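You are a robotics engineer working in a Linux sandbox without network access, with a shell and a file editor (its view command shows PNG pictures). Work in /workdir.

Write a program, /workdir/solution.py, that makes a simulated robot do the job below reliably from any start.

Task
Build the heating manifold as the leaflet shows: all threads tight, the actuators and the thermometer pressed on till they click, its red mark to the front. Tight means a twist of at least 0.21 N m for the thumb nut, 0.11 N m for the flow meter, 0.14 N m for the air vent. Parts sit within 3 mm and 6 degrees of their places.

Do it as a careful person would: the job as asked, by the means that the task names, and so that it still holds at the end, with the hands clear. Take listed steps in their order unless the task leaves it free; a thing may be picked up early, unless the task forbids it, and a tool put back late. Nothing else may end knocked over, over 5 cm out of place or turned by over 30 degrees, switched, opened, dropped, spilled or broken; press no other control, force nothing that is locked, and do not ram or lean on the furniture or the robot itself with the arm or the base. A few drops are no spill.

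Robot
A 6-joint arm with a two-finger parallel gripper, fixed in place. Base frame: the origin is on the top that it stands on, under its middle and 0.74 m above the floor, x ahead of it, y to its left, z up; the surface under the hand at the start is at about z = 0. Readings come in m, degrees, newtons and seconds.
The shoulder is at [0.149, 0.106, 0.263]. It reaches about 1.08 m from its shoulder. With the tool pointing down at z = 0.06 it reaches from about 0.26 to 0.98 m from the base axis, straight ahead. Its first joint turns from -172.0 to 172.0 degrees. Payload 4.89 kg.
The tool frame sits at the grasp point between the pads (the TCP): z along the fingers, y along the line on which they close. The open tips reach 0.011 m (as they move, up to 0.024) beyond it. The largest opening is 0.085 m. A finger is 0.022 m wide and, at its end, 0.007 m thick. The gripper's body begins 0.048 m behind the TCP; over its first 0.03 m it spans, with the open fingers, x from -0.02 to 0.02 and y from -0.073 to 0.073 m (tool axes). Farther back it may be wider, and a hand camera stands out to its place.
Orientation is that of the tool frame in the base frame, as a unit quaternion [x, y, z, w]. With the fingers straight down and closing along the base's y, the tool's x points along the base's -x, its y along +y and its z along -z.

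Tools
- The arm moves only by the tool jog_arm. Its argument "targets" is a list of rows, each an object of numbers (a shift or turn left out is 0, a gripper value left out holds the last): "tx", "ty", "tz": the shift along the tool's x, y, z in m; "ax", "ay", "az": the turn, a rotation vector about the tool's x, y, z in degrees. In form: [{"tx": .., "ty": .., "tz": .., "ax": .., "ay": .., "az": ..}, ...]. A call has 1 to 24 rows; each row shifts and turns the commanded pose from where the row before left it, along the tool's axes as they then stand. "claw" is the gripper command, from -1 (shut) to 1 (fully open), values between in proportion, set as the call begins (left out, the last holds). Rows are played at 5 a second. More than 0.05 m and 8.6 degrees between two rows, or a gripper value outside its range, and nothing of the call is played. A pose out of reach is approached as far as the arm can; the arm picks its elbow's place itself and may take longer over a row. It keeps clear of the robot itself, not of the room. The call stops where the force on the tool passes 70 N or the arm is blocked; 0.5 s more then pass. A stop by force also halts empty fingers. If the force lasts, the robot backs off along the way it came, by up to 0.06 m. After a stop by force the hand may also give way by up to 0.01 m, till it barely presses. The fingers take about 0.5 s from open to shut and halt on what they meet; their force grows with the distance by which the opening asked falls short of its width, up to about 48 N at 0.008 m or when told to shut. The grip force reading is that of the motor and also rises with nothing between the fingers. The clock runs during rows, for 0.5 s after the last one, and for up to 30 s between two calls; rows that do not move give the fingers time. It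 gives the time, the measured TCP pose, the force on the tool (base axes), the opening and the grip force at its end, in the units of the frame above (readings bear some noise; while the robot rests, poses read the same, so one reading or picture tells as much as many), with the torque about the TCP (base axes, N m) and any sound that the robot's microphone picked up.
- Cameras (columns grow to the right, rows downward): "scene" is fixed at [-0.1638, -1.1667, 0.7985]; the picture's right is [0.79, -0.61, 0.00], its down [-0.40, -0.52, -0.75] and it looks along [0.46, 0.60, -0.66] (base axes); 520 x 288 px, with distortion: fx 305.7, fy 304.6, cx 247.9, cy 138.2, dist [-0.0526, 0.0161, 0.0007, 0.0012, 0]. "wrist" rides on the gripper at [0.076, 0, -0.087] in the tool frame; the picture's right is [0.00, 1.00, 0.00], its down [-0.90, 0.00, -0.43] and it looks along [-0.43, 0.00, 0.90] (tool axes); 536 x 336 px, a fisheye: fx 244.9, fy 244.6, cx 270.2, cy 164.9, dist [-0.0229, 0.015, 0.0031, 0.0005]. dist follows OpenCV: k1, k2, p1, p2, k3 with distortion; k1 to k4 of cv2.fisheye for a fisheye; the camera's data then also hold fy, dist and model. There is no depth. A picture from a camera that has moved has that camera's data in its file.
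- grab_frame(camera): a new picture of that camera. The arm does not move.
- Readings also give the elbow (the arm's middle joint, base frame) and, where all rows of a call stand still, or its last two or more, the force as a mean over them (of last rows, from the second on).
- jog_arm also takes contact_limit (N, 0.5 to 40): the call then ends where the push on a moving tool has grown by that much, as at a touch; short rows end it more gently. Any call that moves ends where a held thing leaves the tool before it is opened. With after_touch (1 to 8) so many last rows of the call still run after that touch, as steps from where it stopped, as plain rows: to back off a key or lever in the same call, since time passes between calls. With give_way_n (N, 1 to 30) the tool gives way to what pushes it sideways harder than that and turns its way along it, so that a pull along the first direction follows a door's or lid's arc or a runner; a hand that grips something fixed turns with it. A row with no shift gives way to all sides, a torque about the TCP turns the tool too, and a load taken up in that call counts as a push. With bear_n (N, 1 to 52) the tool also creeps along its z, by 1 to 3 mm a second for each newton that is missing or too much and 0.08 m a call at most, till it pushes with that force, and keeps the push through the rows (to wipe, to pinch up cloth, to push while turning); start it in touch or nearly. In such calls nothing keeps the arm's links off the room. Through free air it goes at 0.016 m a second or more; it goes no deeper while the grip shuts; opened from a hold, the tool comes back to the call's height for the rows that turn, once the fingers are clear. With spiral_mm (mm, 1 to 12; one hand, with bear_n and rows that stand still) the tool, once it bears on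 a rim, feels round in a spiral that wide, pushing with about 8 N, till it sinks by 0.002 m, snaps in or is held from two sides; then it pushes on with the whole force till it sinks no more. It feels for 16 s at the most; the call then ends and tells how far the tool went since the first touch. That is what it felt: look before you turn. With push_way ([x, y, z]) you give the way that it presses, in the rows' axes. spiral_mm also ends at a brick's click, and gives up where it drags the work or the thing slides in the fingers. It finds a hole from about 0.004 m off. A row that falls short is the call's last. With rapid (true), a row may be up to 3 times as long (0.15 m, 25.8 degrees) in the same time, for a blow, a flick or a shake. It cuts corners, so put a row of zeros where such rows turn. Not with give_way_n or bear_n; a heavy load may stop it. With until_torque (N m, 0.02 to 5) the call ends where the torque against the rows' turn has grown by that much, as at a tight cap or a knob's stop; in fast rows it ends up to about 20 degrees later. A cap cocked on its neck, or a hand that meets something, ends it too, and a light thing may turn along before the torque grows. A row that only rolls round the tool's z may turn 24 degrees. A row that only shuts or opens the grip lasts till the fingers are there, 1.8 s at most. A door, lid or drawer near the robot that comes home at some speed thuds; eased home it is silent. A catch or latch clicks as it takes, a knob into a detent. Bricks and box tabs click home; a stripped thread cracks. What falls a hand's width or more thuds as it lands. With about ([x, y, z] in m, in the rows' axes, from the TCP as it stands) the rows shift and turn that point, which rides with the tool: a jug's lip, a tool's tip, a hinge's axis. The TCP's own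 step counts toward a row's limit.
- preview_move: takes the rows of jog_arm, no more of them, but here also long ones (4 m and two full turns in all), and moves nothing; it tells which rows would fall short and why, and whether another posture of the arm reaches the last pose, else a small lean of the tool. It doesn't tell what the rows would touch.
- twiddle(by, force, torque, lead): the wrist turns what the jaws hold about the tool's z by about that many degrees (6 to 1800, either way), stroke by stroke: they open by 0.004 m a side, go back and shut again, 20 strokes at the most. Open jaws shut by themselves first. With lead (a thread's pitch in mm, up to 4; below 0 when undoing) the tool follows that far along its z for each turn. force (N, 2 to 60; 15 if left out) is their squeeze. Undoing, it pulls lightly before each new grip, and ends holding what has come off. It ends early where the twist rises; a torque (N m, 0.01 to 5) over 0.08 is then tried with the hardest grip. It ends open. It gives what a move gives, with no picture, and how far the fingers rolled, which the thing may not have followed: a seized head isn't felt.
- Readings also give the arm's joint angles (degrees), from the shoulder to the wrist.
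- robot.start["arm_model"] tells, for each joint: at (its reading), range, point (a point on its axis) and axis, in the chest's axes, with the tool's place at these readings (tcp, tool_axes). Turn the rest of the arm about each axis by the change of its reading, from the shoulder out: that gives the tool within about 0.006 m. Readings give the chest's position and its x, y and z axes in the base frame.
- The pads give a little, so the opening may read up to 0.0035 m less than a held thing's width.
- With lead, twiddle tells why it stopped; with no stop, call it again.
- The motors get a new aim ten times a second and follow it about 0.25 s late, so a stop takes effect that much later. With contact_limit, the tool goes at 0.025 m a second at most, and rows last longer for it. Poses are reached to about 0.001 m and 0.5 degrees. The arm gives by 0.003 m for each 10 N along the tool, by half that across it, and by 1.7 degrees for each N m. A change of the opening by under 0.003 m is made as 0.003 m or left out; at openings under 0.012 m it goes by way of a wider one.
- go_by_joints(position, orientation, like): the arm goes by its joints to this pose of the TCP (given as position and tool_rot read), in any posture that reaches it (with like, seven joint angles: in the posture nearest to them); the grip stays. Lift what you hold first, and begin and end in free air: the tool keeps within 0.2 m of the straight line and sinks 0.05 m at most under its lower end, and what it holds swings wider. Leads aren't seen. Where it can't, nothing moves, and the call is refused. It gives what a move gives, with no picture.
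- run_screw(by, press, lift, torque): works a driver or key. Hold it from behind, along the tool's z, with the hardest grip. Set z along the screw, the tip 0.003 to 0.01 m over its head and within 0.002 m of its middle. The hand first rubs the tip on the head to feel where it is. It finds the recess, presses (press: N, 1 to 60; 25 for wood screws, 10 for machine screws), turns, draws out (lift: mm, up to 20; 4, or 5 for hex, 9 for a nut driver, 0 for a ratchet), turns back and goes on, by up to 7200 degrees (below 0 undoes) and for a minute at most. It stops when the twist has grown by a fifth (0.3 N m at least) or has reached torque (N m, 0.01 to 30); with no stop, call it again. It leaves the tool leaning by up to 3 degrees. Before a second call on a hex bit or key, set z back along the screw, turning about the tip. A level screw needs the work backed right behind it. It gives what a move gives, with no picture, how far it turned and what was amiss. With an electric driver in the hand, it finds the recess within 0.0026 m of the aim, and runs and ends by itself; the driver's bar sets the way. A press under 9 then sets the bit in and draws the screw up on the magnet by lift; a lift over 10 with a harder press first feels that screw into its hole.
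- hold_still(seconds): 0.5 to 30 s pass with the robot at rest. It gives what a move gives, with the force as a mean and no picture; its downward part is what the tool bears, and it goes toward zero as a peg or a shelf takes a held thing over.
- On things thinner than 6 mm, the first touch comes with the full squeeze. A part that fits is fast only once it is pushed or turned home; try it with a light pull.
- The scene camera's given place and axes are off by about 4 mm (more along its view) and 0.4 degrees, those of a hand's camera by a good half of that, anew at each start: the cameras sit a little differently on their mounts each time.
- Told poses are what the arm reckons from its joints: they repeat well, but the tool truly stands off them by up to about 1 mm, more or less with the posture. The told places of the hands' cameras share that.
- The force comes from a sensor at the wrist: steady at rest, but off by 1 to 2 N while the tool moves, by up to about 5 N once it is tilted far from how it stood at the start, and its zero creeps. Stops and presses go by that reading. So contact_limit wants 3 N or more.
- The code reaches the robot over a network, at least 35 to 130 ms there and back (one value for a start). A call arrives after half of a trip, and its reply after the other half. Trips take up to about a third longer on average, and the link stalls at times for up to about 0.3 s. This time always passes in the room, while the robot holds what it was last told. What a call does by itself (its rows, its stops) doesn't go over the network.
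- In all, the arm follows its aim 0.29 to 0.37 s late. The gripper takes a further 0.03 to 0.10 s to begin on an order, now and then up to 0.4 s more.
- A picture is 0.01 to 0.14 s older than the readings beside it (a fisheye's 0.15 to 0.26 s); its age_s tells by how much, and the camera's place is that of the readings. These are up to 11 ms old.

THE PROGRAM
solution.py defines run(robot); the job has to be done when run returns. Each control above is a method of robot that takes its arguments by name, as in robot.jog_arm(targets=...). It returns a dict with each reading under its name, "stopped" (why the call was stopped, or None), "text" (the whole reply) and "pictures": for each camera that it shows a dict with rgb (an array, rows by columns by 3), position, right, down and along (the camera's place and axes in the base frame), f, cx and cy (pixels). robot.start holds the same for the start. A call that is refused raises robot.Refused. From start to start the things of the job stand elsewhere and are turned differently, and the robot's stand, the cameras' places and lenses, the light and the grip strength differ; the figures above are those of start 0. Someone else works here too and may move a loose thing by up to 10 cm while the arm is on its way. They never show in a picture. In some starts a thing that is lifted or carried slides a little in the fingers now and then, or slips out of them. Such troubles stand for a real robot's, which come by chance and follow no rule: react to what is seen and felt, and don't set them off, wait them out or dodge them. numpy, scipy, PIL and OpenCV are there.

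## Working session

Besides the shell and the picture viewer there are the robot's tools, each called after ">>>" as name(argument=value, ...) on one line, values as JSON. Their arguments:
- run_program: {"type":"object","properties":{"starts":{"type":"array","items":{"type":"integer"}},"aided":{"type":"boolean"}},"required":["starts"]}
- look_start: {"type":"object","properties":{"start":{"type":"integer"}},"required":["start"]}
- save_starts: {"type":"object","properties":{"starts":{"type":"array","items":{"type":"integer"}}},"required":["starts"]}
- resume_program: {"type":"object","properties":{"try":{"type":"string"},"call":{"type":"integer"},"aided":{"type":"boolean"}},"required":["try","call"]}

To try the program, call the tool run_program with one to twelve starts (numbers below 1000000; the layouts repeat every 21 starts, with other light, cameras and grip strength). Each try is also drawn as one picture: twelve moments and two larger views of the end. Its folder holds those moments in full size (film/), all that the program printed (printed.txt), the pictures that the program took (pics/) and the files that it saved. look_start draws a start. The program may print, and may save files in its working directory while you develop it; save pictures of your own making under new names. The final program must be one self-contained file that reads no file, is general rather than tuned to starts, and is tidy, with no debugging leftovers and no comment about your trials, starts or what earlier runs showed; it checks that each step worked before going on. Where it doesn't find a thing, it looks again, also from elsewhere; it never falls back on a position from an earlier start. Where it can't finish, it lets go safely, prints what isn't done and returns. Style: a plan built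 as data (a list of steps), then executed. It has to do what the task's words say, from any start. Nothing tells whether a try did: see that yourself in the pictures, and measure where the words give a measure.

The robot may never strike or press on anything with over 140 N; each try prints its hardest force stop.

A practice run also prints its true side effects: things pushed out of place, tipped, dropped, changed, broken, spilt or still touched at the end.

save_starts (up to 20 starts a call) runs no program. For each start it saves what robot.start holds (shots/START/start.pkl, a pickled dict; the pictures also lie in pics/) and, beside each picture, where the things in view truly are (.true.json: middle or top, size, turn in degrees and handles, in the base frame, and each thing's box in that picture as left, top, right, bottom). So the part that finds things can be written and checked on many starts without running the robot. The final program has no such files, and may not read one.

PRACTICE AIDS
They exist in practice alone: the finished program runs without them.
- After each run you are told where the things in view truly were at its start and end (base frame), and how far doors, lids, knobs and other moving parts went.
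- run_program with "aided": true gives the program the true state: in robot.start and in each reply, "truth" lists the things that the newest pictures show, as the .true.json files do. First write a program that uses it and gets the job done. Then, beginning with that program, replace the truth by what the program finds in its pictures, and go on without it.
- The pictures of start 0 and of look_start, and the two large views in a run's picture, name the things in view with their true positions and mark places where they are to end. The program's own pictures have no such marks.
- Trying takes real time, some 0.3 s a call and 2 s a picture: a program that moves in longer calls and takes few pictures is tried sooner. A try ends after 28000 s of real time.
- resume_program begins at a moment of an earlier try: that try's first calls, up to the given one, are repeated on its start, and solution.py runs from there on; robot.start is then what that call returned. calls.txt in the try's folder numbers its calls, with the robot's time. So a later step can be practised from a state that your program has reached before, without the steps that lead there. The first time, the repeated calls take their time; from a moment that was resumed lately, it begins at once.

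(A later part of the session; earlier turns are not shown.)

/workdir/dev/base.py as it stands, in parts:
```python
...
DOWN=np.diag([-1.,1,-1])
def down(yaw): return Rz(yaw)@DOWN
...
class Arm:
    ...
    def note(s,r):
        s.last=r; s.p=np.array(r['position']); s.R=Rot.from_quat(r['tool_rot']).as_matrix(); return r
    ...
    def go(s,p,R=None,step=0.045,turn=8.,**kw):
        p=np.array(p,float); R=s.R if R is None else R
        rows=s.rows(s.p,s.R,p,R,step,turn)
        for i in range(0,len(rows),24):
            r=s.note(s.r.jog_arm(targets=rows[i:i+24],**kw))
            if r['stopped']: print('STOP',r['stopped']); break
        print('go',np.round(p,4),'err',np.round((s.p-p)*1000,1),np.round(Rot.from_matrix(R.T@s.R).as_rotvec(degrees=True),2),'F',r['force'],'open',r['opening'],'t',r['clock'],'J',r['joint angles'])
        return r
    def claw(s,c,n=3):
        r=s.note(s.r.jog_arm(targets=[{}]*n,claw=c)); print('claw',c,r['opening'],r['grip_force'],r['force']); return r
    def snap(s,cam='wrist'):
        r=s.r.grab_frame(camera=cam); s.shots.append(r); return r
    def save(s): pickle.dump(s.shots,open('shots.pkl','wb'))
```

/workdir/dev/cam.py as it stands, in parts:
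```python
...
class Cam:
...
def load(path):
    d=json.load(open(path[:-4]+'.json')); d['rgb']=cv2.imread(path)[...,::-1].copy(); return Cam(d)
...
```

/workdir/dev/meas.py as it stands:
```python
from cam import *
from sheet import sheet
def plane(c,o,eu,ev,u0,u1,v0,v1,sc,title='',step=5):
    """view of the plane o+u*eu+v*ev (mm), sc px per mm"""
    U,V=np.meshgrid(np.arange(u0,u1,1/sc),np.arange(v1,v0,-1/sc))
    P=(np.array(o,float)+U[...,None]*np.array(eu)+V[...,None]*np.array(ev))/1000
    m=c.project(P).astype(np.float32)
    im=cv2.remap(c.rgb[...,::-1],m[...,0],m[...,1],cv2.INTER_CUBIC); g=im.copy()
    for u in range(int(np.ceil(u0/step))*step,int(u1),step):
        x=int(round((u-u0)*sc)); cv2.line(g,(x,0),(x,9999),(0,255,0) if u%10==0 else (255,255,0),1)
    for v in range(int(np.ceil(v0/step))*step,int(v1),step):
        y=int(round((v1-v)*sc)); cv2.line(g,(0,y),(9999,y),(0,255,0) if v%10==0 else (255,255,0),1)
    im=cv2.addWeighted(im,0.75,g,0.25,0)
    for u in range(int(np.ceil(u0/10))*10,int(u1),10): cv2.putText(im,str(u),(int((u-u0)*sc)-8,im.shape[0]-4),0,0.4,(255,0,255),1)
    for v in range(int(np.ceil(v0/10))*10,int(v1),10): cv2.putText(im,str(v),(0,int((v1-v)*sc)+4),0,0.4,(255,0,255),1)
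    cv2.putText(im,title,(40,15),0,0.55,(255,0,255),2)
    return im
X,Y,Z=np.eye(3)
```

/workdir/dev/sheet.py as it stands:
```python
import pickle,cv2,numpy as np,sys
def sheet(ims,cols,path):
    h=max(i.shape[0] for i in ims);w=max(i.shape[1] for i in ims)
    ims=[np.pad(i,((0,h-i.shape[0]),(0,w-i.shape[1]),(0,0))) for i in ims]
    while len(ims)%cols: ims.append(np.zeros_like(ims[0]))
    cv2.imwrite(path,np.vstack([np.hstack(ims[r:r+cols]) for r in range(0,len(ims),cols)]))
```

View /workdir/v/m0.png

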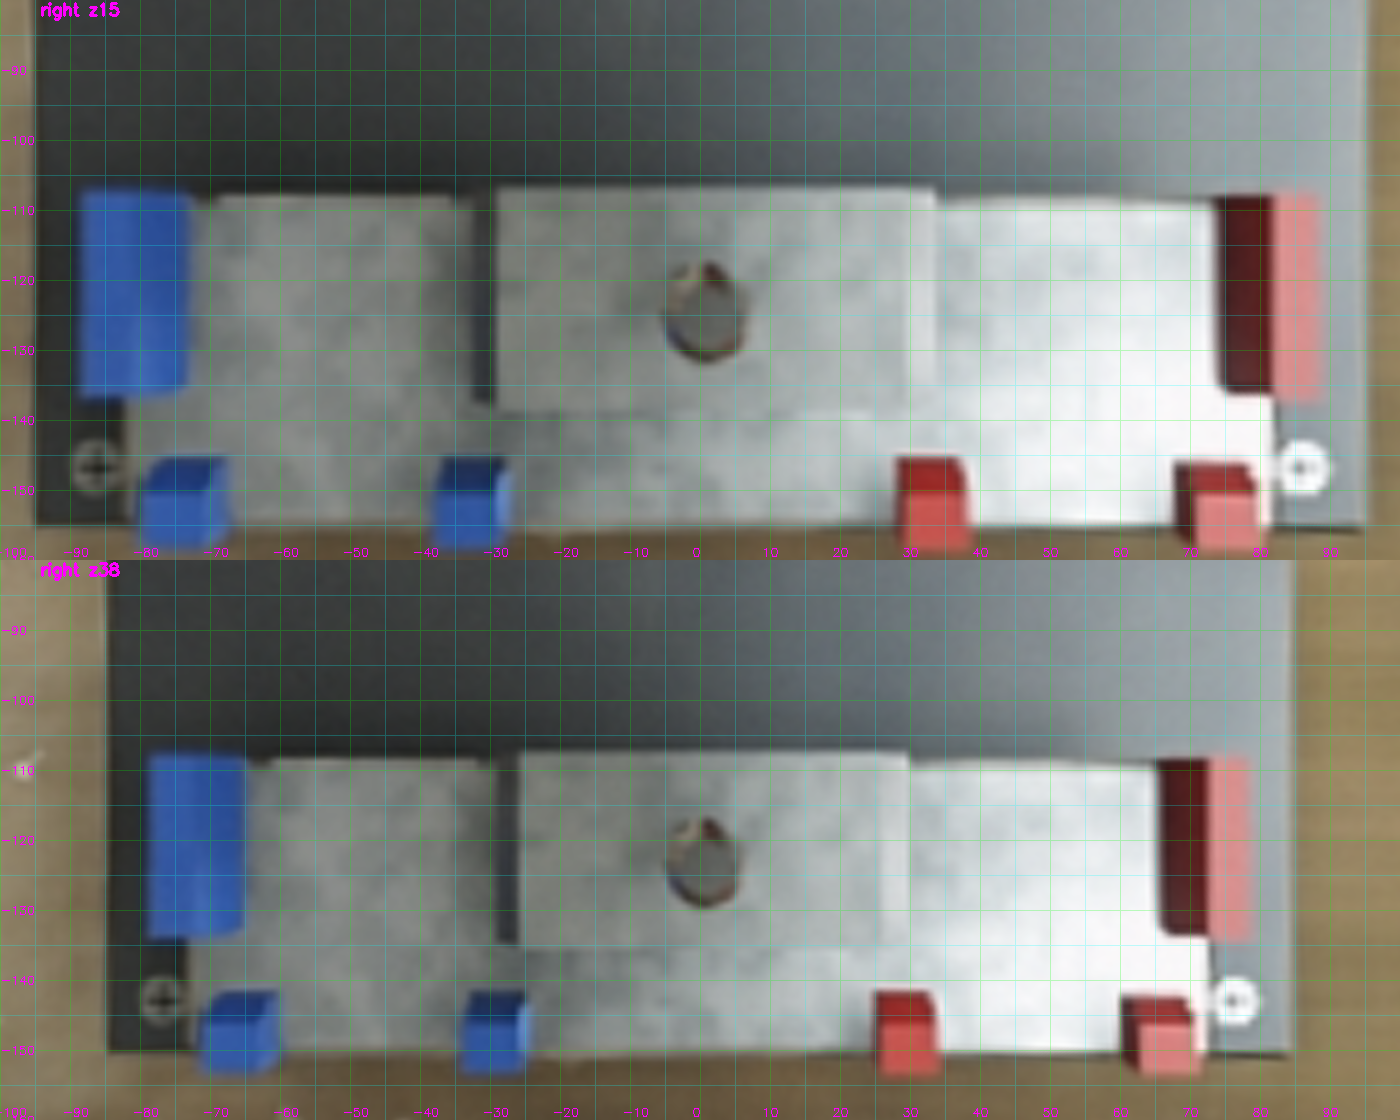

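View /workdir/v/m1.png

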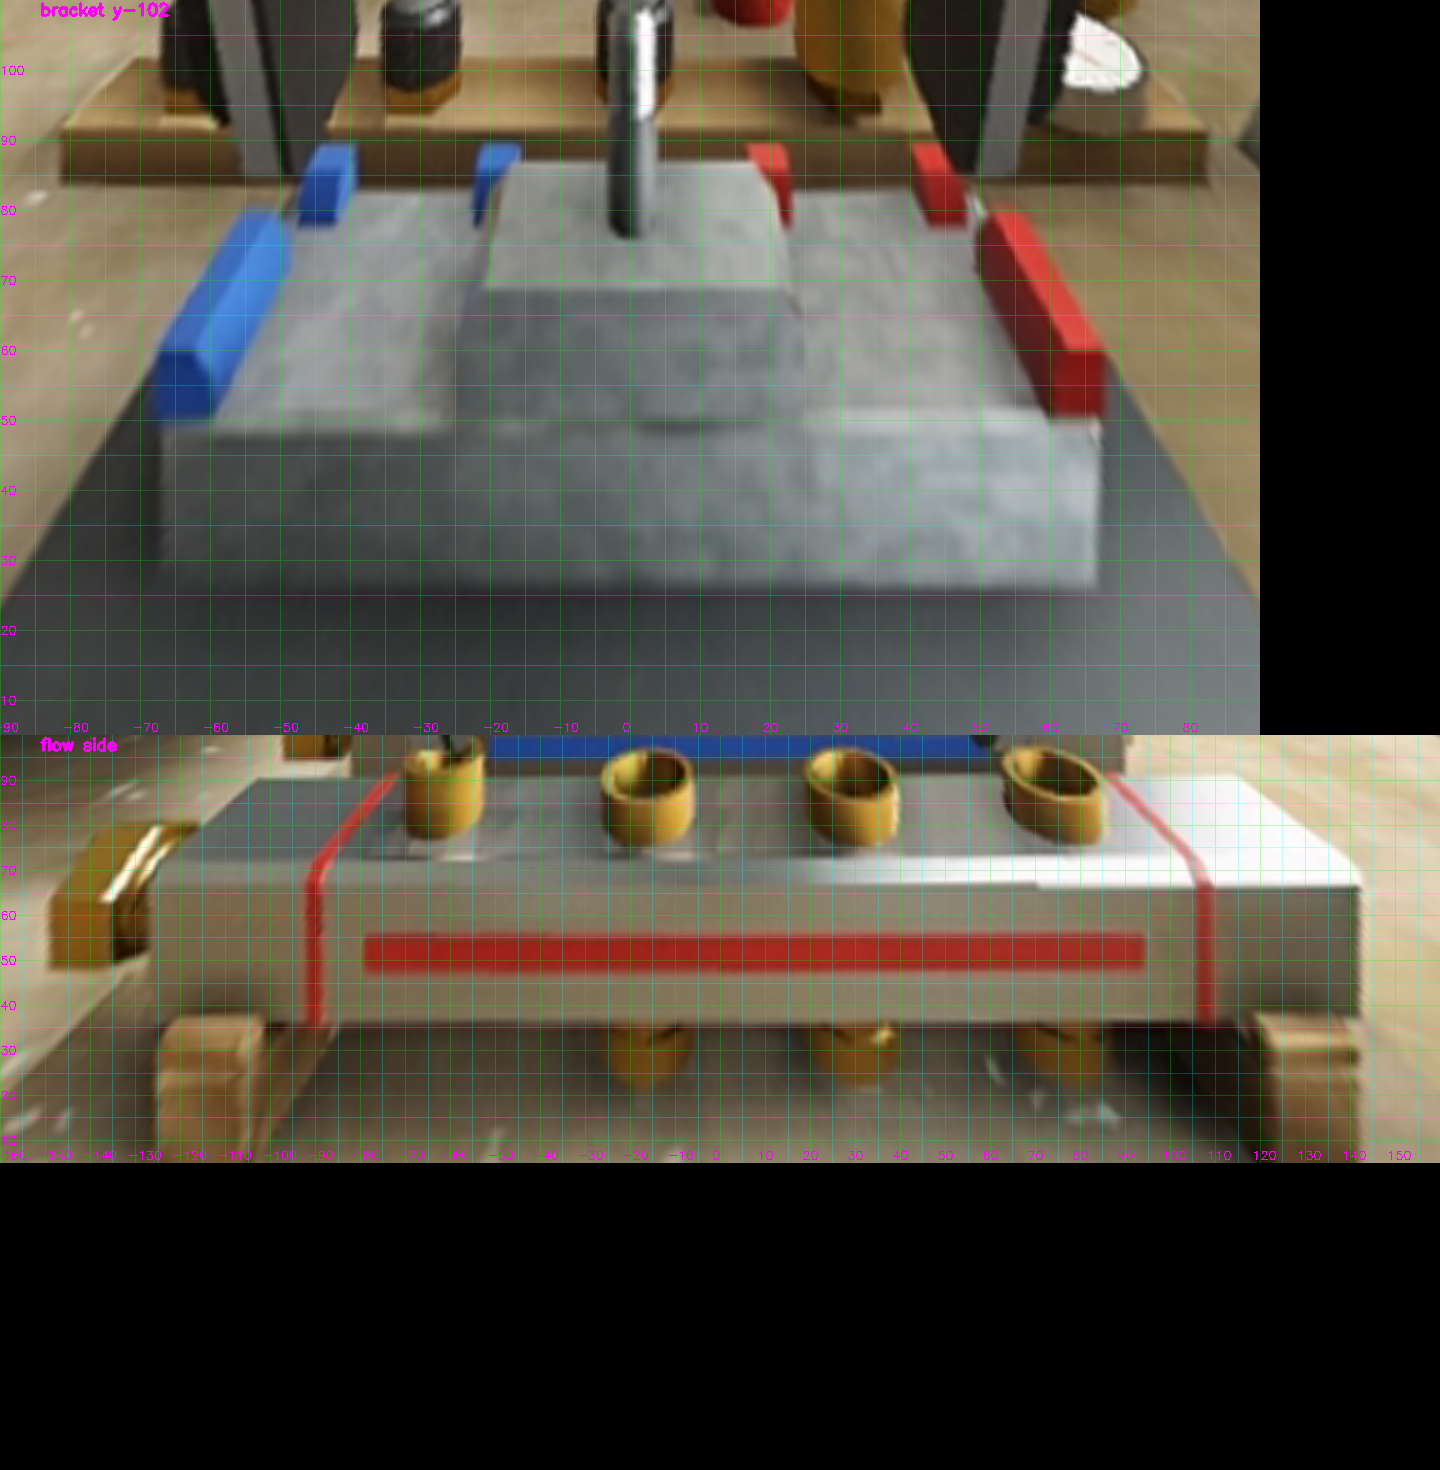

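```bash
cd /workdir/dev; python3 -c "
from meas import *
C=pickle.load(open('cams004.pkl','rb'))
o=np.array([320,-515,0])
print([np.round(c.p*1000) for c in C])
ims=[plane(C[9],o+Y*-108.5,X,Z,-85,85,5,65,7,'bracket y-108.5'),plane(C[9],o+Y*-120,X,Z,-85,85,45,110,7,'bracket y-120')]
a=plane(C[1],[320,-235,81],X,Y,-160,-5,-65,65,3.8,'bars z81');b=plane(C[2],[320,-235,81],X,Y,-5,150,-65,65,3.8,'bars z81')
ims+=[np.hstack([a,b])]
cv2.imwrite('../v/m0.png',np.vstack([i[:,:1170] for i in ims]))
ims=[plane(C[10],[260,-715,0],X,Z,-25,25,10,95,8,'meter'),plane(C[11],[380,-715,0],X,Z,-25,25,10,95,8,'vent'),plane(C[11],[440,-715,0],X,Z,-30,30,10,95,8,'thermo')]
ims+=[plane(C[16],[223,-765,23],X,Y,-35,35,-35,35,7,'meter lying'),plane(C[16],[157,-783,24],X,Y,-30,30,-30,30,8,'adapter z24'),plane(C[15],[193,-552,34],X,Y,-30,30,-30,30,8,'lock z34')]
sheet(ims,3,'../v/m1.png')
"
```

```text
[array([ 318., -238.,  311.]), array([ 249., -238.,  241.]), array([ 387., -239.,  242.]), array([309., -79., 164.]), array([ 318., -432.,  178.]), array([ 318., -507.,  293.]), array([ 318., -398.,  222.]), array([ 319., -627.,  222.]), array([ 187., -507.,  192.]), array([ 322., -515.,  169.]), array([ 262., -573.,  164.]), array([ 382., -574.,  165.]), array([ 402., -710.,  221.]), array([ 403., -716.,  192.]), array([ 273., -761.,  173.]), array([  93., -550.,  137.]), array([  89., -776.,  134.])]
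```

View /workdir/v/m0.png

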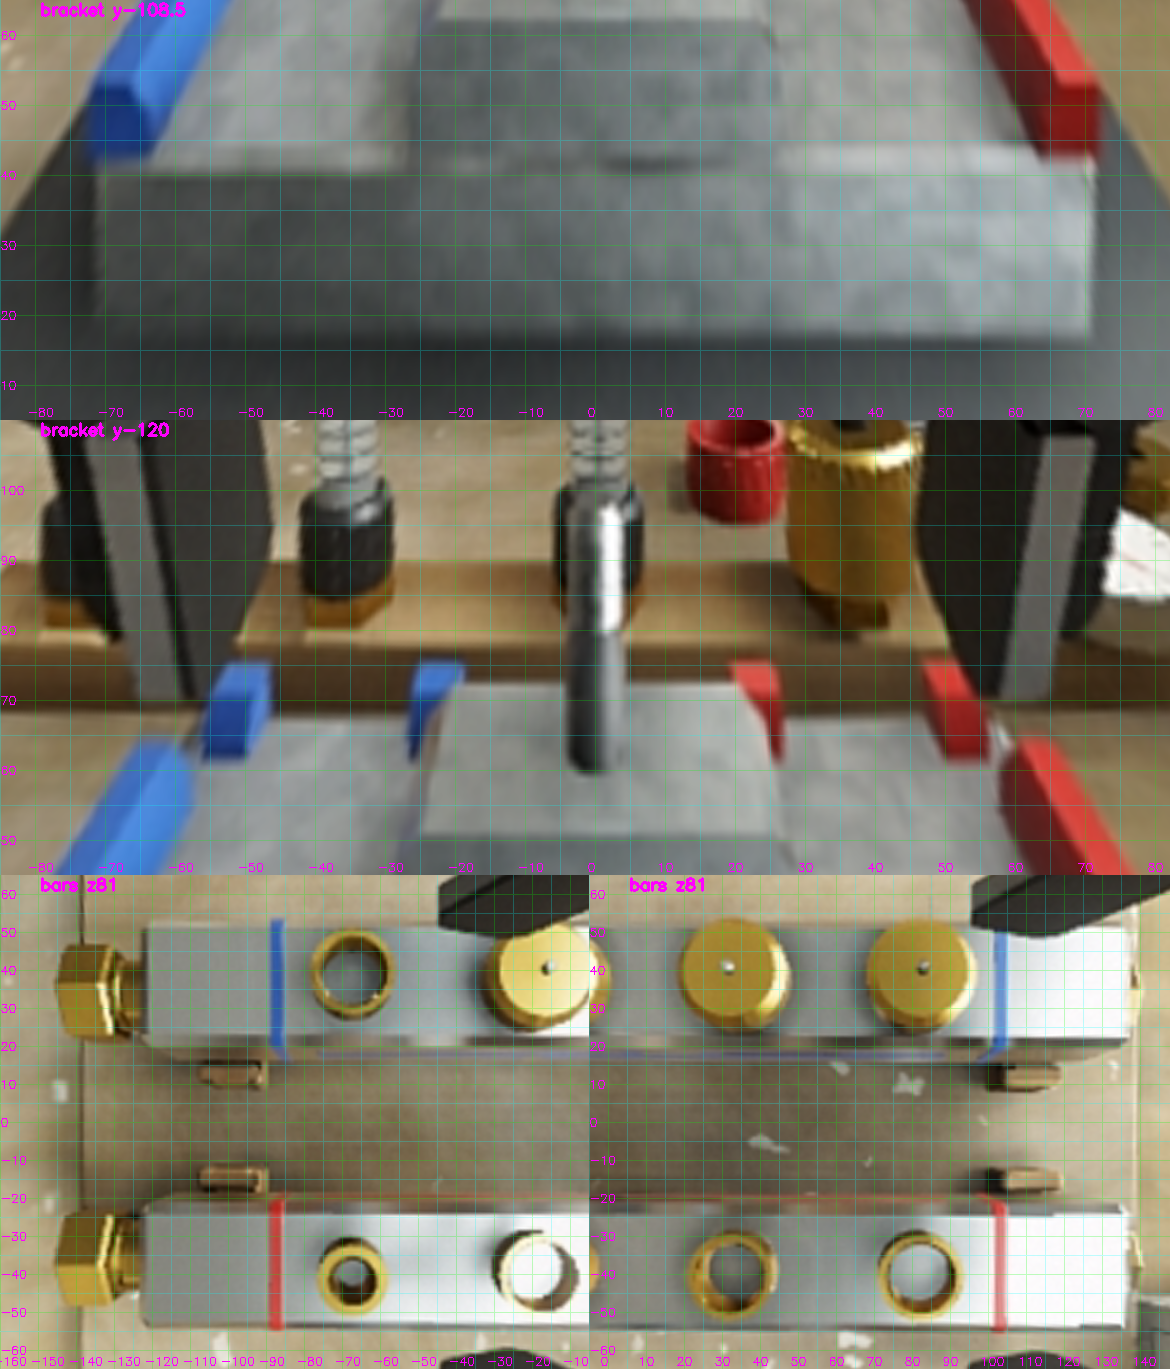

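View /workdir/v/m1.png

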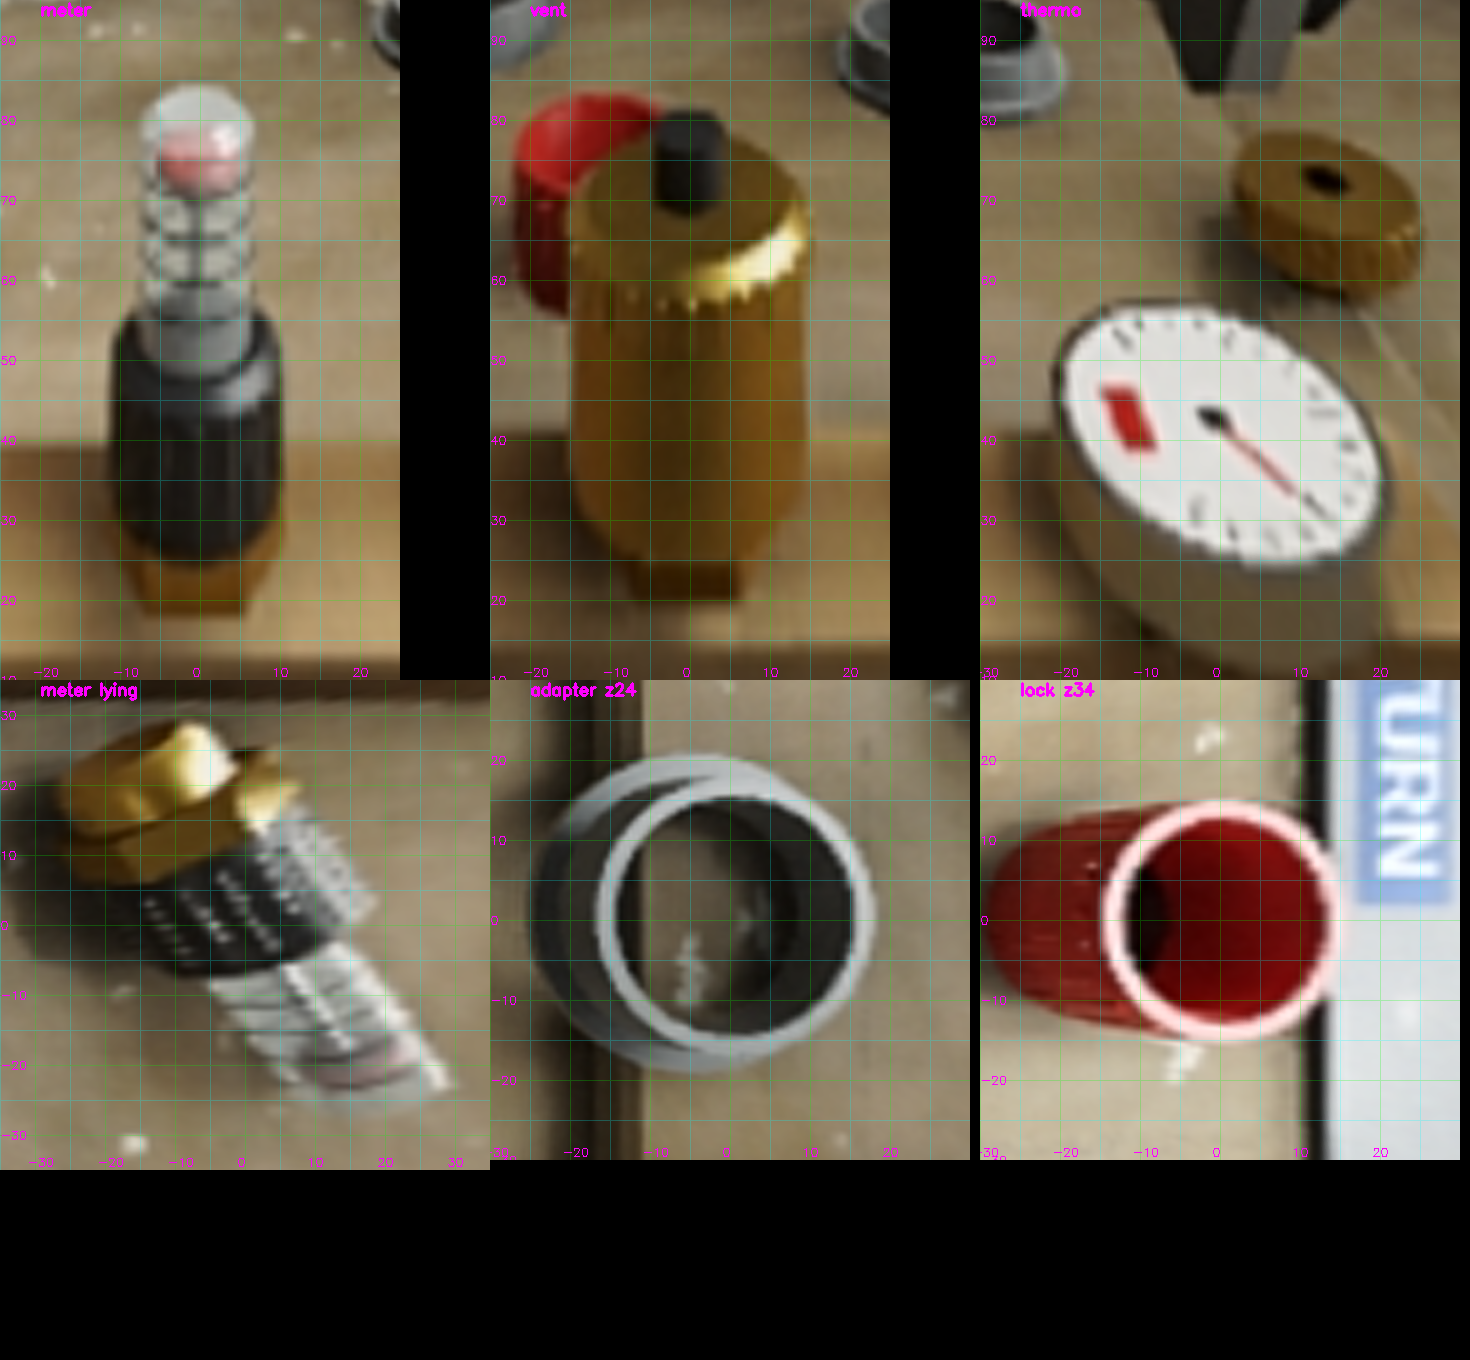

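```bash
cd /workdir; cat > dev/e3.py <<'EOF'
def run(robot):
    a=Arm(robot)
    def show(t,r,p):
        a.note(r); print(t,np.round((a.p-p)*1000,1),np.round(Rot.from_matrix(DOWN.T@a.R).as_rotvec(degrees=True),2),r['force'],r['moment'],r['clock'])
    p=np.array([0.32,-0.5,0.2])
    a.go(p,DOWN)
    for i in range(3): show('zero',robot.jog_arm(targets=[{}]),p)
    show('hold',robot.hold_still(seconds=1),p)
    for i in range(6):
        p=p+[0,0.0003,0]; show('y+.3',robot.jog_arm(targets=[{'ty':0.0003}]),p)
    for i in range(6):
        p=p+[0,-0.0003,0]; show('y-.3',robot.jog_arm(targets=[{'ty':-0.0003}]),p)
    for i in range(3):
        p=p+[0,0.04,0]; show('y+40',robot.jog_arm(targets=[{'ty':0.04}]),p);show('zero',robot.jog_arm(targets=[{}]),p)
        p=p+[0,-0.04,0]; show('y-40',robot.jog_arm(targets=[{'ty':-0.04},{},{}]),p);show('zero',robot.jog_arm(targets=[{}]),p)
    for c in (0.6,0.2,0,-0.2,-0.3,-0.5,-0.7,-1,-0.3,0): a.claw(c); a.snap()
    a.claw(-1)
    a.go([0.32,-0.5,0.055],DOWN); p=a.p.copy()
    r=robot.jog_arm(targets=[{'tz':0.002}]*12,contact_limit=3); show('touch',r,p); print(r['text']); print(r.keys())
    for i in range(2): show('zero',robot.jog_arm(targets=[{}]),p)
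    r=robot.jog_arm(targets=[{}]*6,bear_n=15); show('bear',r,p); print(r['text'])
    for i in range(2): show('zero',robot.jog_arm(targets=[{}]),p)
    r=robot.jog_arm(targets=[{'tz':-0.01}]); show('up',r,p)
    r=robot.jog_arm(targets=[{'tz':0.02}],contact_limit=3); show('touch fast',r,p); print(r['text'])
    r=robot.jog_arm(targets=[{'tz':-0.01}]); show('up',r,p)
    a.go([0.32,-0.5,0.2],DOWN)
    print(robot.preview_move(targets=[{'ty':-0.7}])['text'])
    a.go([-0.05,-0.65,0.2],down(-20)); a.claw(0); a.snap('scene')
    a.go([-0.05,-0.85,0.4],down(60)); a.snap('scene')
    a.go([-0.05,-0.85,0.4],down(-30)); a.snap('scene')
    a.save()
EOF
cat dev/base.py dev/e3.py > solution.py
```

```text
(no output)
```

>>> run_program(starts=[0])

```text
start 0: the program ran to its end; ended at 70 s after 69 calls; force stops 0; side effects: none; picture: runs/005_start0/film.png
truly, at the start (base frame, m): flow bar middle [0.318, -0.275, 0.052], turned 0.0 degrees; return bar middle [0.318, -0.195, 0.051], turned 0.0 degrees; clamp strap middle [0.237, -0.115, 0.019], turned -90.0 degrees; clamp strap middle [0.382, -0.081, 0.013], turned -64.0 degrees; lock ring middle [0.193, -0.552, 0.023], turned 102.0 degrees; adapter ring middle [0.19, -0.779, 0.018], turned -78.0 degrees; lock ring middle [0.097, -0.58, 0.011], turned -179.0 degrees; adapter ring middle [0.325, -0.863, 0.018], turned -94.0 degrees; lock ring middle [0.363, -0.782, 0.023], turned 124.0 degrees; adapter ring middle [0.436, -0.843, 0.018], turned -141.0 degrees; thumb nut middle [0.501, -0.904, 0.01], turned -91.0 degrees; thumb nut middle [0.487, -0.779, 0.02], turned 124.0 degrees; flow meter middle [0.2, -0.715, 0.05], turned -90.0 degrees; valve actuator middle [0.214, -0.907, 0.038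], turned -12.0 degrees; flow meter middle [0.26, -0.715, 0.05], turned -90.0 degrees; valve actuator middle [0.313, -0.928, 0.038], turned -128.0 degrees
truly, at the end (base frame, m): flow bar middle [0.318, -0.275, 0.052], turned 0.0 degrees; return bar middle [0.318, -0.195, 0.051], turned 0.0 degrees; clamp strap middle [0.382, -0.081, 0.013], turned -64.0 degrees; lock ring middle [0.193, -0.552, 0.023], turned 102.0 degrees; adapter ring middle [0.19, -0.779, 0.018], turned -78.0 degrees; adapter ring middle [0.325, -0.863, 0.018], turned -94.0 degrees; lock ring middle [0.363, -0.782, 0.023], turned 124.0 degrees; adapter ring middle [0.436, -0.843, 0.018], turned -141.0 degrees; thumb nut middle [0.501, -0.904, 0.01], turned -91.0 degrees; thumb nut middle [0.487, -0.779, 0.02], turned 124.0 degrees; flow meter middle [0.2, -0.715, 0.05], turned -90.0 degrees; valve actuator middle [0.214, -0.907, 0.038], turned -12.0 degrees; flow meter middle [0.26, -0.715, 0.05], turned -90.0 degrees; valve actuator middle [0.313, -0.928, 0.038], turned -128.0 degrees; flow meter middle [0.32, -0.715, 0.05], turned -90.0 degrees; valve actuator middle [0.41, -0.92, 0.038], turned -90.0 degrees
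0.   -0.11] [0.2, -0.1, 0.1] [0.01, 0.04, 0.01] 51.2
zero [  0.4  -0.1 -14.1] [ 0.    0.   -0.11] [0.3, -0.1, 0.1] [0.01, 0.04, 0.01] 52.0
bear [  0.4  -0.1 -14.1] [ 0.11 -0.11 -0.11] [-1.9, 4.9, 15.9] [0.09, -0.06, -0.01] 53.9
clock: 53.9
position: [0.3203, -0.4997, 0.0407]
tool_rot: [-0.001, 1.0, -0.001, 0.001]
force: [-1.9, 4.9, 15.9]
mean force: [-1.23, 4.58, 14.49]
moment: [0.09, -0.06, -0.01]
opening: 0.0
grip_force: 35.7
joint angles: [-76.2, 34.2, 0.0, 113.8, 148.0, 90.0, -76.3]
elbow: [0.1239, -0.2299, 0.6152]
joints allow a turn about the tool's z of: [250.0, -100.0]
chest position: [-0.0, -0.0, 0.263]
chest axes: [[1.0, 0.0, 0.0002], [0.0, 1.0, -0.0003], [-0.0002, 0.0003, 1.0]]
zero [  0.4  -0.2 -14.1] [ 0.11 -0.11 -0.11] [-1.8, 5.0, 16.2] [0.07, 0.0, 0.0] 54.7
zero [  0.4  -0.2 -14.1] [ 0.11 -0.11 -0.11] [-0.7, 4.8, 15.4] [0.07, 0.24, 0.02] 55.6
up [  0.4   0.  -10.3] [ 0.    0.   -0.11] [-0.3, 0.3, -0.8] [-0.05, -0.05, 0.01] 56.4
touch fast [  0.3  -0.1 -14.1] [ 0.   -0.11 -0.11] [-0.2, 0.3, 0.2] [-0.03, -0.04, 0.01] 57.6
clock: 57.6
position: [0.3202, -0.4997, 0.0407]
tool_rot: [-0.001, 1.0, 0.0, 0.001]
force: [-0.2, 0.3, 0.2]
moment: [-0.03, -0.04, 0.01]
opening: 0.0
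grip_force: 36.0
joint angles: [-76.3, 34.2, 0.0, 113.7, 147.9, 89.9, -76.3]
elbow: [0.123, -0.2301, 0.6149]
joints allow a turn about the tool's z of: [250.0, -100.0]
chest position: [-0.0, -0.0001, 0.263]
chest axes: [[1.0, 0.0, 0.0], [0.0, 1.0, 0.0], [0.0, 0.0, 1.0]]
stopped in row 1: the force on the tool changed by as much as was asked; the commanded pose now lies on the row's line, as far along as the tool got
up [ 0.2  0.2 -4.2] [ 0.11 -0.11 -0.11] [-0.2, 0.0, -1.0] [0.01, -0.03, -0.02] 58.5
go [ 0.32 -0.5   0.2 ] err [ 0.5 -0.7  0.3] [0.   0.34 0.34] F [0.2, -0.3, -0.7] open 0.0 t 59.9 J [-76.2, 17.6, 0.0, 107.6, 125.1, 90.3, -75.7]
would fall short: row 1 (row 1: joint 3 at its end (1 is at the shoulder); short by 0.332 m and 0.0 degrees; no clear posture reaches the last pose from here)
go [-0.05 -0.65  0.2 ] err [ 0.6 -0.5 -3. ] [-0.15 -0.21 -0.08] F [0.0, 0.1, -0.5] open 0.0 t 63.2 J [-111.4, 29.1, 0.0, 90.7, 119.6, 89.8, -91.4]
claw 0 0.0428 0.1 [0.2, -0.3, 0.0]
go [-0.05 -0.85  0.4 ] err [  0.8  14.4 -15.3] [-0.21  0.14  5.23] F [0.3, -0.2, -0.4] open 0.0428 t 68.5 J [-106.5, 63.0, 0.0, 1.2, 64.3, 90.3, -161.4]
go [-0.05 -0.85  0.4 ] err [  0.5  13.9 -13.7] [  0.42   0.14 -69.26] F [-0.1, 0.2, -0.8] open 0.0428 t 69.8 J [-106.6, 62.9, 0.0, 1.2, 64.4, 89.9, -145.9]
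```

```bash
cd /workdir; head -c 5500 runs/005_start0/printed.txt | cut -c1-140
```

```text
go [ 0.32 -0.5   0.2 ] err [0.  0.8 0.1] [ 0.23 -0.11 -0.11] F [-0.4, 0.5, -0.2] open 0.0852 t 3.3 J [-76.3, 17.3, 0.0, 108.1, 125.6, 90.0, 
zero [0.  0.8 0.1] [ 0.23 -0.11 -0.11] [-0.4, 0.4, -0.1] [-0.05, -0.05, 0.0] 4.2
zero [0.  0.8 0.1] [ 0.23 -0.11 -0.11] [-0.2, 0.5, -0.4] [-0.06, -0.03, 0.0] 5.0
zero [0.  0.8 0.1] [ 0.23 -0.11 -0.11] [-0.4, 0.4, -0.3] [-0.04, -0.04, 0.0] 5.9
hold [0.  0.8 0.1] [ 0.23 -0.11 -0.11] [-0.3, 0.5, -0.3] [-0.06, -0.02, 0.0] 7.4
y+.3 [0.  0.5 0.1] [ 0.23 -0.11 -0.11] [-0.1, 0.5, -0.3] [-0.06, 0.0, 0.0] 9.1
y+.3 [0.  0.2 0.1] [ 0.23 -0.11 -0.11] [-0.2, 0.5, -0.3] [-0.06, -0.02, 0.0] 10.0
y+.3 [ 0.  -0.1  0.1] [ 0.23 -0.11 -0.11] [0.0, 0.4, -0.4] [-0.06, 0.0, -0.01] 10.8
y+.3 [-0.1  0.9  0. ] [ 0.23 -0.11 -0.11] [-0.3, 0.4, -0.3] [-0.05, -0.03, 0.0] 11.7
y+.3 [-0.1  0.6  0. ] [ 0.23 -0.11 -0.11] [-0.4, 0.7, -0.2] [-0.08, -0.06, 0.01] 12.5
y+.3 [0.  0.3 0. ] [ 0.23 -0.11 -0.11] [-0.2, 0.2, -0.3] [-0.02, -0.02, 0.01] 13.4
y-.3 [0.  0.6 0. ] [ 0.23 -0.11 -0.11] [-0.4, 0.3, -0.3] [-0.04, -0.06, 0.0] 14.2
y-.3 [0.  0.9 0. ] [ 0.23 -0.11 -0.11] [-0.4, 0.4, -0.3] [-0.06, -0.05, 0.01] 15.1
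y-.3 [ 0.  -0.1 -0.2] [ 0.23 -0.11 -0.11] [0.3, 0.1, -0.2] [-0.01, 0.06, 0.0] 15.9
y-.3 [ 0.   0.2 -0.1] [ 0.23 -0.11 -0.11] [0.2, 0.0, -0.1] [0.01, 0.05, 0.0] 16.8
y-.3 [ 0.   0.5 -0.1] [ 0.23 -0.11 -0.11] [0.2, 0.1, -0.2] [-0.01, 0.04, 0.0] 17.6
y-.3 [ 0.   0.8 -0.2] [ 0.23 -0.11 -0.11] [0.3, 0.2, -0.3] [-0.03, 0.04, 0.0] 18.5
y+40 [-0.2  0.6  0.4] [ 0.34 -0.11  0.  ] [0.1, -0.2, -0.4] [0.01, 0.0, 0.01] 19.3
zero [-0.3  0.3  0.4] [ 0.23 -0.11  0.  ] [0.1, -0.2, -0.5] [0.04, 0.01, 0.0] 20.2
y-40 [-0.1  0.4  0. ] [ 0.23 -0.11 -0.11] [-0.3, 0.1, 0.0] [-0.02, -0.03, -0.01] 21.4
zero [-0.1  0.5  0. ] [ 0.23 -0.11 -0.11] [-0.3, 0.1, 0.0] [-0.02, -0.03, -0.01] 22.3
y+40 [0.5 0.7 0. ] [ 0.34 -0.11  0.  ] [-0.5, -0.4, -0.3] [0.07, -0.08, -0.01] 23.1
zero [0.4 0.3 0. ] [ 0.23 -0.11 -0.11] [-0.6, -0.6, -0.5] [0.1, -0.1, -0.01] 24.0
y-40 [0.3 0.4 0.3] [ 0.23 -0.11 -0.11] [0.2, -0.1, -0.4] [0.02, 0.05, -0.01] 25.2
zero [0.3 0.5 0.4] [ 0.23 -0.11 -0.11] [0.2, 0.3, -0.5] [-0.03, 0.05, 0.0] 26.1
y+40 [-0.1  0.1 -0.3] [ 0.34 -0.11  0.  ] [-0.2, -0.6, -0.7] [0.09, -0.03, -0.01] 26.9
zero [-0.2 -0.2 -0.4] [ 0.23 -0.11  0.  ] [-0.2, -0.6, -0.8] [0.09, -0.04, -0.01] 27.8
y-40 [-0.4  0.5  0.3] [ 0.23 -0.11 -0.11] [0.2, 0.3, -0.7] [-0.04, 0.04, 0.0] 29.1
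zero [-0.3  0.6  0.3] [ 0.23 -0.11 -0.11] [0.2, 0.3, -0.6] [-0.03, 0.05, 0.0] 29.9
claw 0.6 0.068 0.1 [0.3, 0.2, -0.6]
claw 0.2 0.0512 0.1 [0.1, 0.2, -0.5]
claw 0 0.042 0.1 [0.2, 0.2, -0.7]
claw -0.2 0.034 0.1 [0.3, 0.2, -0.7]
claw -0.3 0.0299 0.1 [0.3, 0.3, -0.7]
claw -0.5 0.0213 0.2 [0.3, 0.2, -0.6]
claw -0.7 0.0133 0.1 [0.3, 0.3, -0.7]
claw -1 0.0 36.4 [0.3, 0.4, -0.8]
claw -0.3 0.0299 0.1 [0.1, 0.3, -0.7]
claw 0 0.0428 0.1 [0.3, 0.1, -0.6]
claw -1 0.0 35.9 [0.4, 0.1, -0.7]
go [ 0.32  -0.5    0.055] err [-0.1  0.4 -0.2] [-0.11  0.   -0.11] F [-0.2, 0.4, -0.3] open 0.0 t 47.9 J [-76.3, 32.4, 0.0, 113.5, 145.9, 90
touch [  0.4   0.  -14.1] [ 0.   -0.11 -0.11] [0.5, 0.0, 0.7] [0.02, 0.08, 0.0] 50.3
clock: 50.3
position: [0.3203, -0.4996, 0.0407]
tool_rot: [-0.001, 1.0, 0.0, 0.001]
force: [0.5, 0.0, 0.7]
moment: [0.02, 0.08, 0.0]
opening: 0.0
grip_force: 36.3
joint angles: [-76.3, 34.1, 0.0, 113.7, 147.9, 89.9, -76.3]
elbow: [0.1229, -0.2299, 0.615]
joints allow a turn about the tool's z of: [250.0, -100.0]
chest position: [-0.0, -0.0001, 0.263]
chest axes: [[1.0, 0.0, 0.0], [0.0, 1.0, 0.0], [0.0, 0.0, 1.0]]
stopped in row 10: the force on the tool changed by as much as was asked; the commanded pose now lies on the row's line, as far along as the
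dict_keys(['stopped', 'text', 'clock', 'position', 'tool_rot', 'force', 'moment', 'opening', 'grip_force', 'joint angles', 'elbow', "joints 
zero [  0.4  -0.1 -14.1] [ 0.    0.   -0.11] [0.2, -0.1, 0.1] [0.01, 0.04, 0.01] 51.2
zero [  0.4  -0.1 -14.1] [ 0.    0.   -0.11] [0.3, -0.1, 0.1] [0.01, 0.04, 0.01] 52.0
bear [  0.4  -0.1 -14.1] [ 0.11 -0.11 -0.11] [-1.9, 4.9, 15.9] [0.09, -0.06, -0.01] 53.9
clock: 53.9
position: [0.3203, -0.4997, 0.0407]
tool_rot: [-0.001, 1.0, -0.001, 0.001]
force: [-1.9, 4.9, 15.9]
mean force: [-1.23, 4.58, 14.49]
moment: [0.09, -0.06, -0.01]
opening: 0.0
grip_force: 35.7
joint angles: [-76.2, 34.2, 0.0, 113.8, 148.0, 90.0, -76.3]
elbow: [0.1239, -0.2299, 0.6152]
joints allow a turn about the tool's z of: [250.0, -100.0]
chest position: [-0.0, -0.0, 0.263]
chest axes: [[1.0, 0.0, 0.0002], [0.0, 1.0, -0.0003], [-0.0002, 0.0003, 1.0]]
zero [  0.4  -0.2 -14.1] [ 0.11 -0.11 -0.11] [-1.8, 5.0, 16.2] [0.07, 0.0, 0.0] 54.7
zero [  0.4  -0.2 -14.1] [ 0.11 -0.11 -0.11] [-0.7, 4.8, 15.4] [0.07, 0.24, 0.02] 55.6
up [  0.4   0.  -10.3] [ 0.    0.   -0.11] [-0.3, 0.3, -0.8] [-0.05, -0.05, 0.01] 56.4
touch fast [  0.3  -0.1 -14.1] [ 0.   -0.11 -0.11] [-0.2, 0.3, 0.2] [-0.03, -0.04, 0.01] 57.6
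clock: 57.6
position: [0.3202, -0.4997, 0.0407]
tool_rot: [-0.001, 1.0, 0.0, 0.001]
force: [-0.2, 0.3, 0.2]
moment: [-0.03, -0.04, 0.01]
opening: 0.0
grip_force: 36.0
joint angles: [-76.3, 34.2, 0.0, 113.7, 147.9, 89.9, -76.3]
elbow: [0.123, -0.2301, 0.6149]
joints allow a turn about the tool's z of: [250.0, -100.0]
chest position: [-0.0, -0.0001, 0.263]
chest axes: [[1.0, 0.0, 0.0], [0.0, 1.0, 0.0], [0.0, 0.0, 1.0]]
stopped in row 1: the force on the tool changed by as much as was asked; the c
```

```bash
cd /workdir/dev; python3 -c "
from meas import *
from scipy.spatial.transform import Rotation as Rot
s=pickle.load(open('../runs/005_start0/shots.pkl','rb'))
ims=[]
d=pickle.load(open('../shots/5/start.pkl','rb'));c=Cam(d['pictures']['scene']);R=Rot.from_quat(d['tool_rot']).as_matrix()
ims.append(plane(c,np.array(d['position'])*1000,-R[:,0],-R[:,2],-130,130,-40,300,2,'s5 x',10))
d=pickle.load(open('../shots/13/start.pkl','rb'));c=Cam(d['pictures']['scene']);R=Rot.from_quat(d['tool_rot']).as_matrix()
ims.append(plane(c,np.array(d['position'])*1000,-R[:,0],-R[:,2],-130,130,-40,300,2,'s13 x',10))
c=Cam(s[-3]['pictures']['scene']);R=Rot.from_euler('z',-20,degrees=True).as_matrix()@np.diag([-1,1,-1])
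ims.append(plane(c,np.array([-50,-650,197]),-R[:,0],-R[:,2],-130,130,-40,300,2,'s0 x',10))
ims+=[cv2.resize(s[k]['pictures']['scene']['rgb'][:,:300,::-1],None,fx=1.7,fy=1.7) for k in (-2,-1)]
ims+=[s[4]['pictures']['wrist']['rgb'][:,8:528,::-1]]
sheet(ims,3,'../v/m0.png')
"
```

```text
(no output)
```

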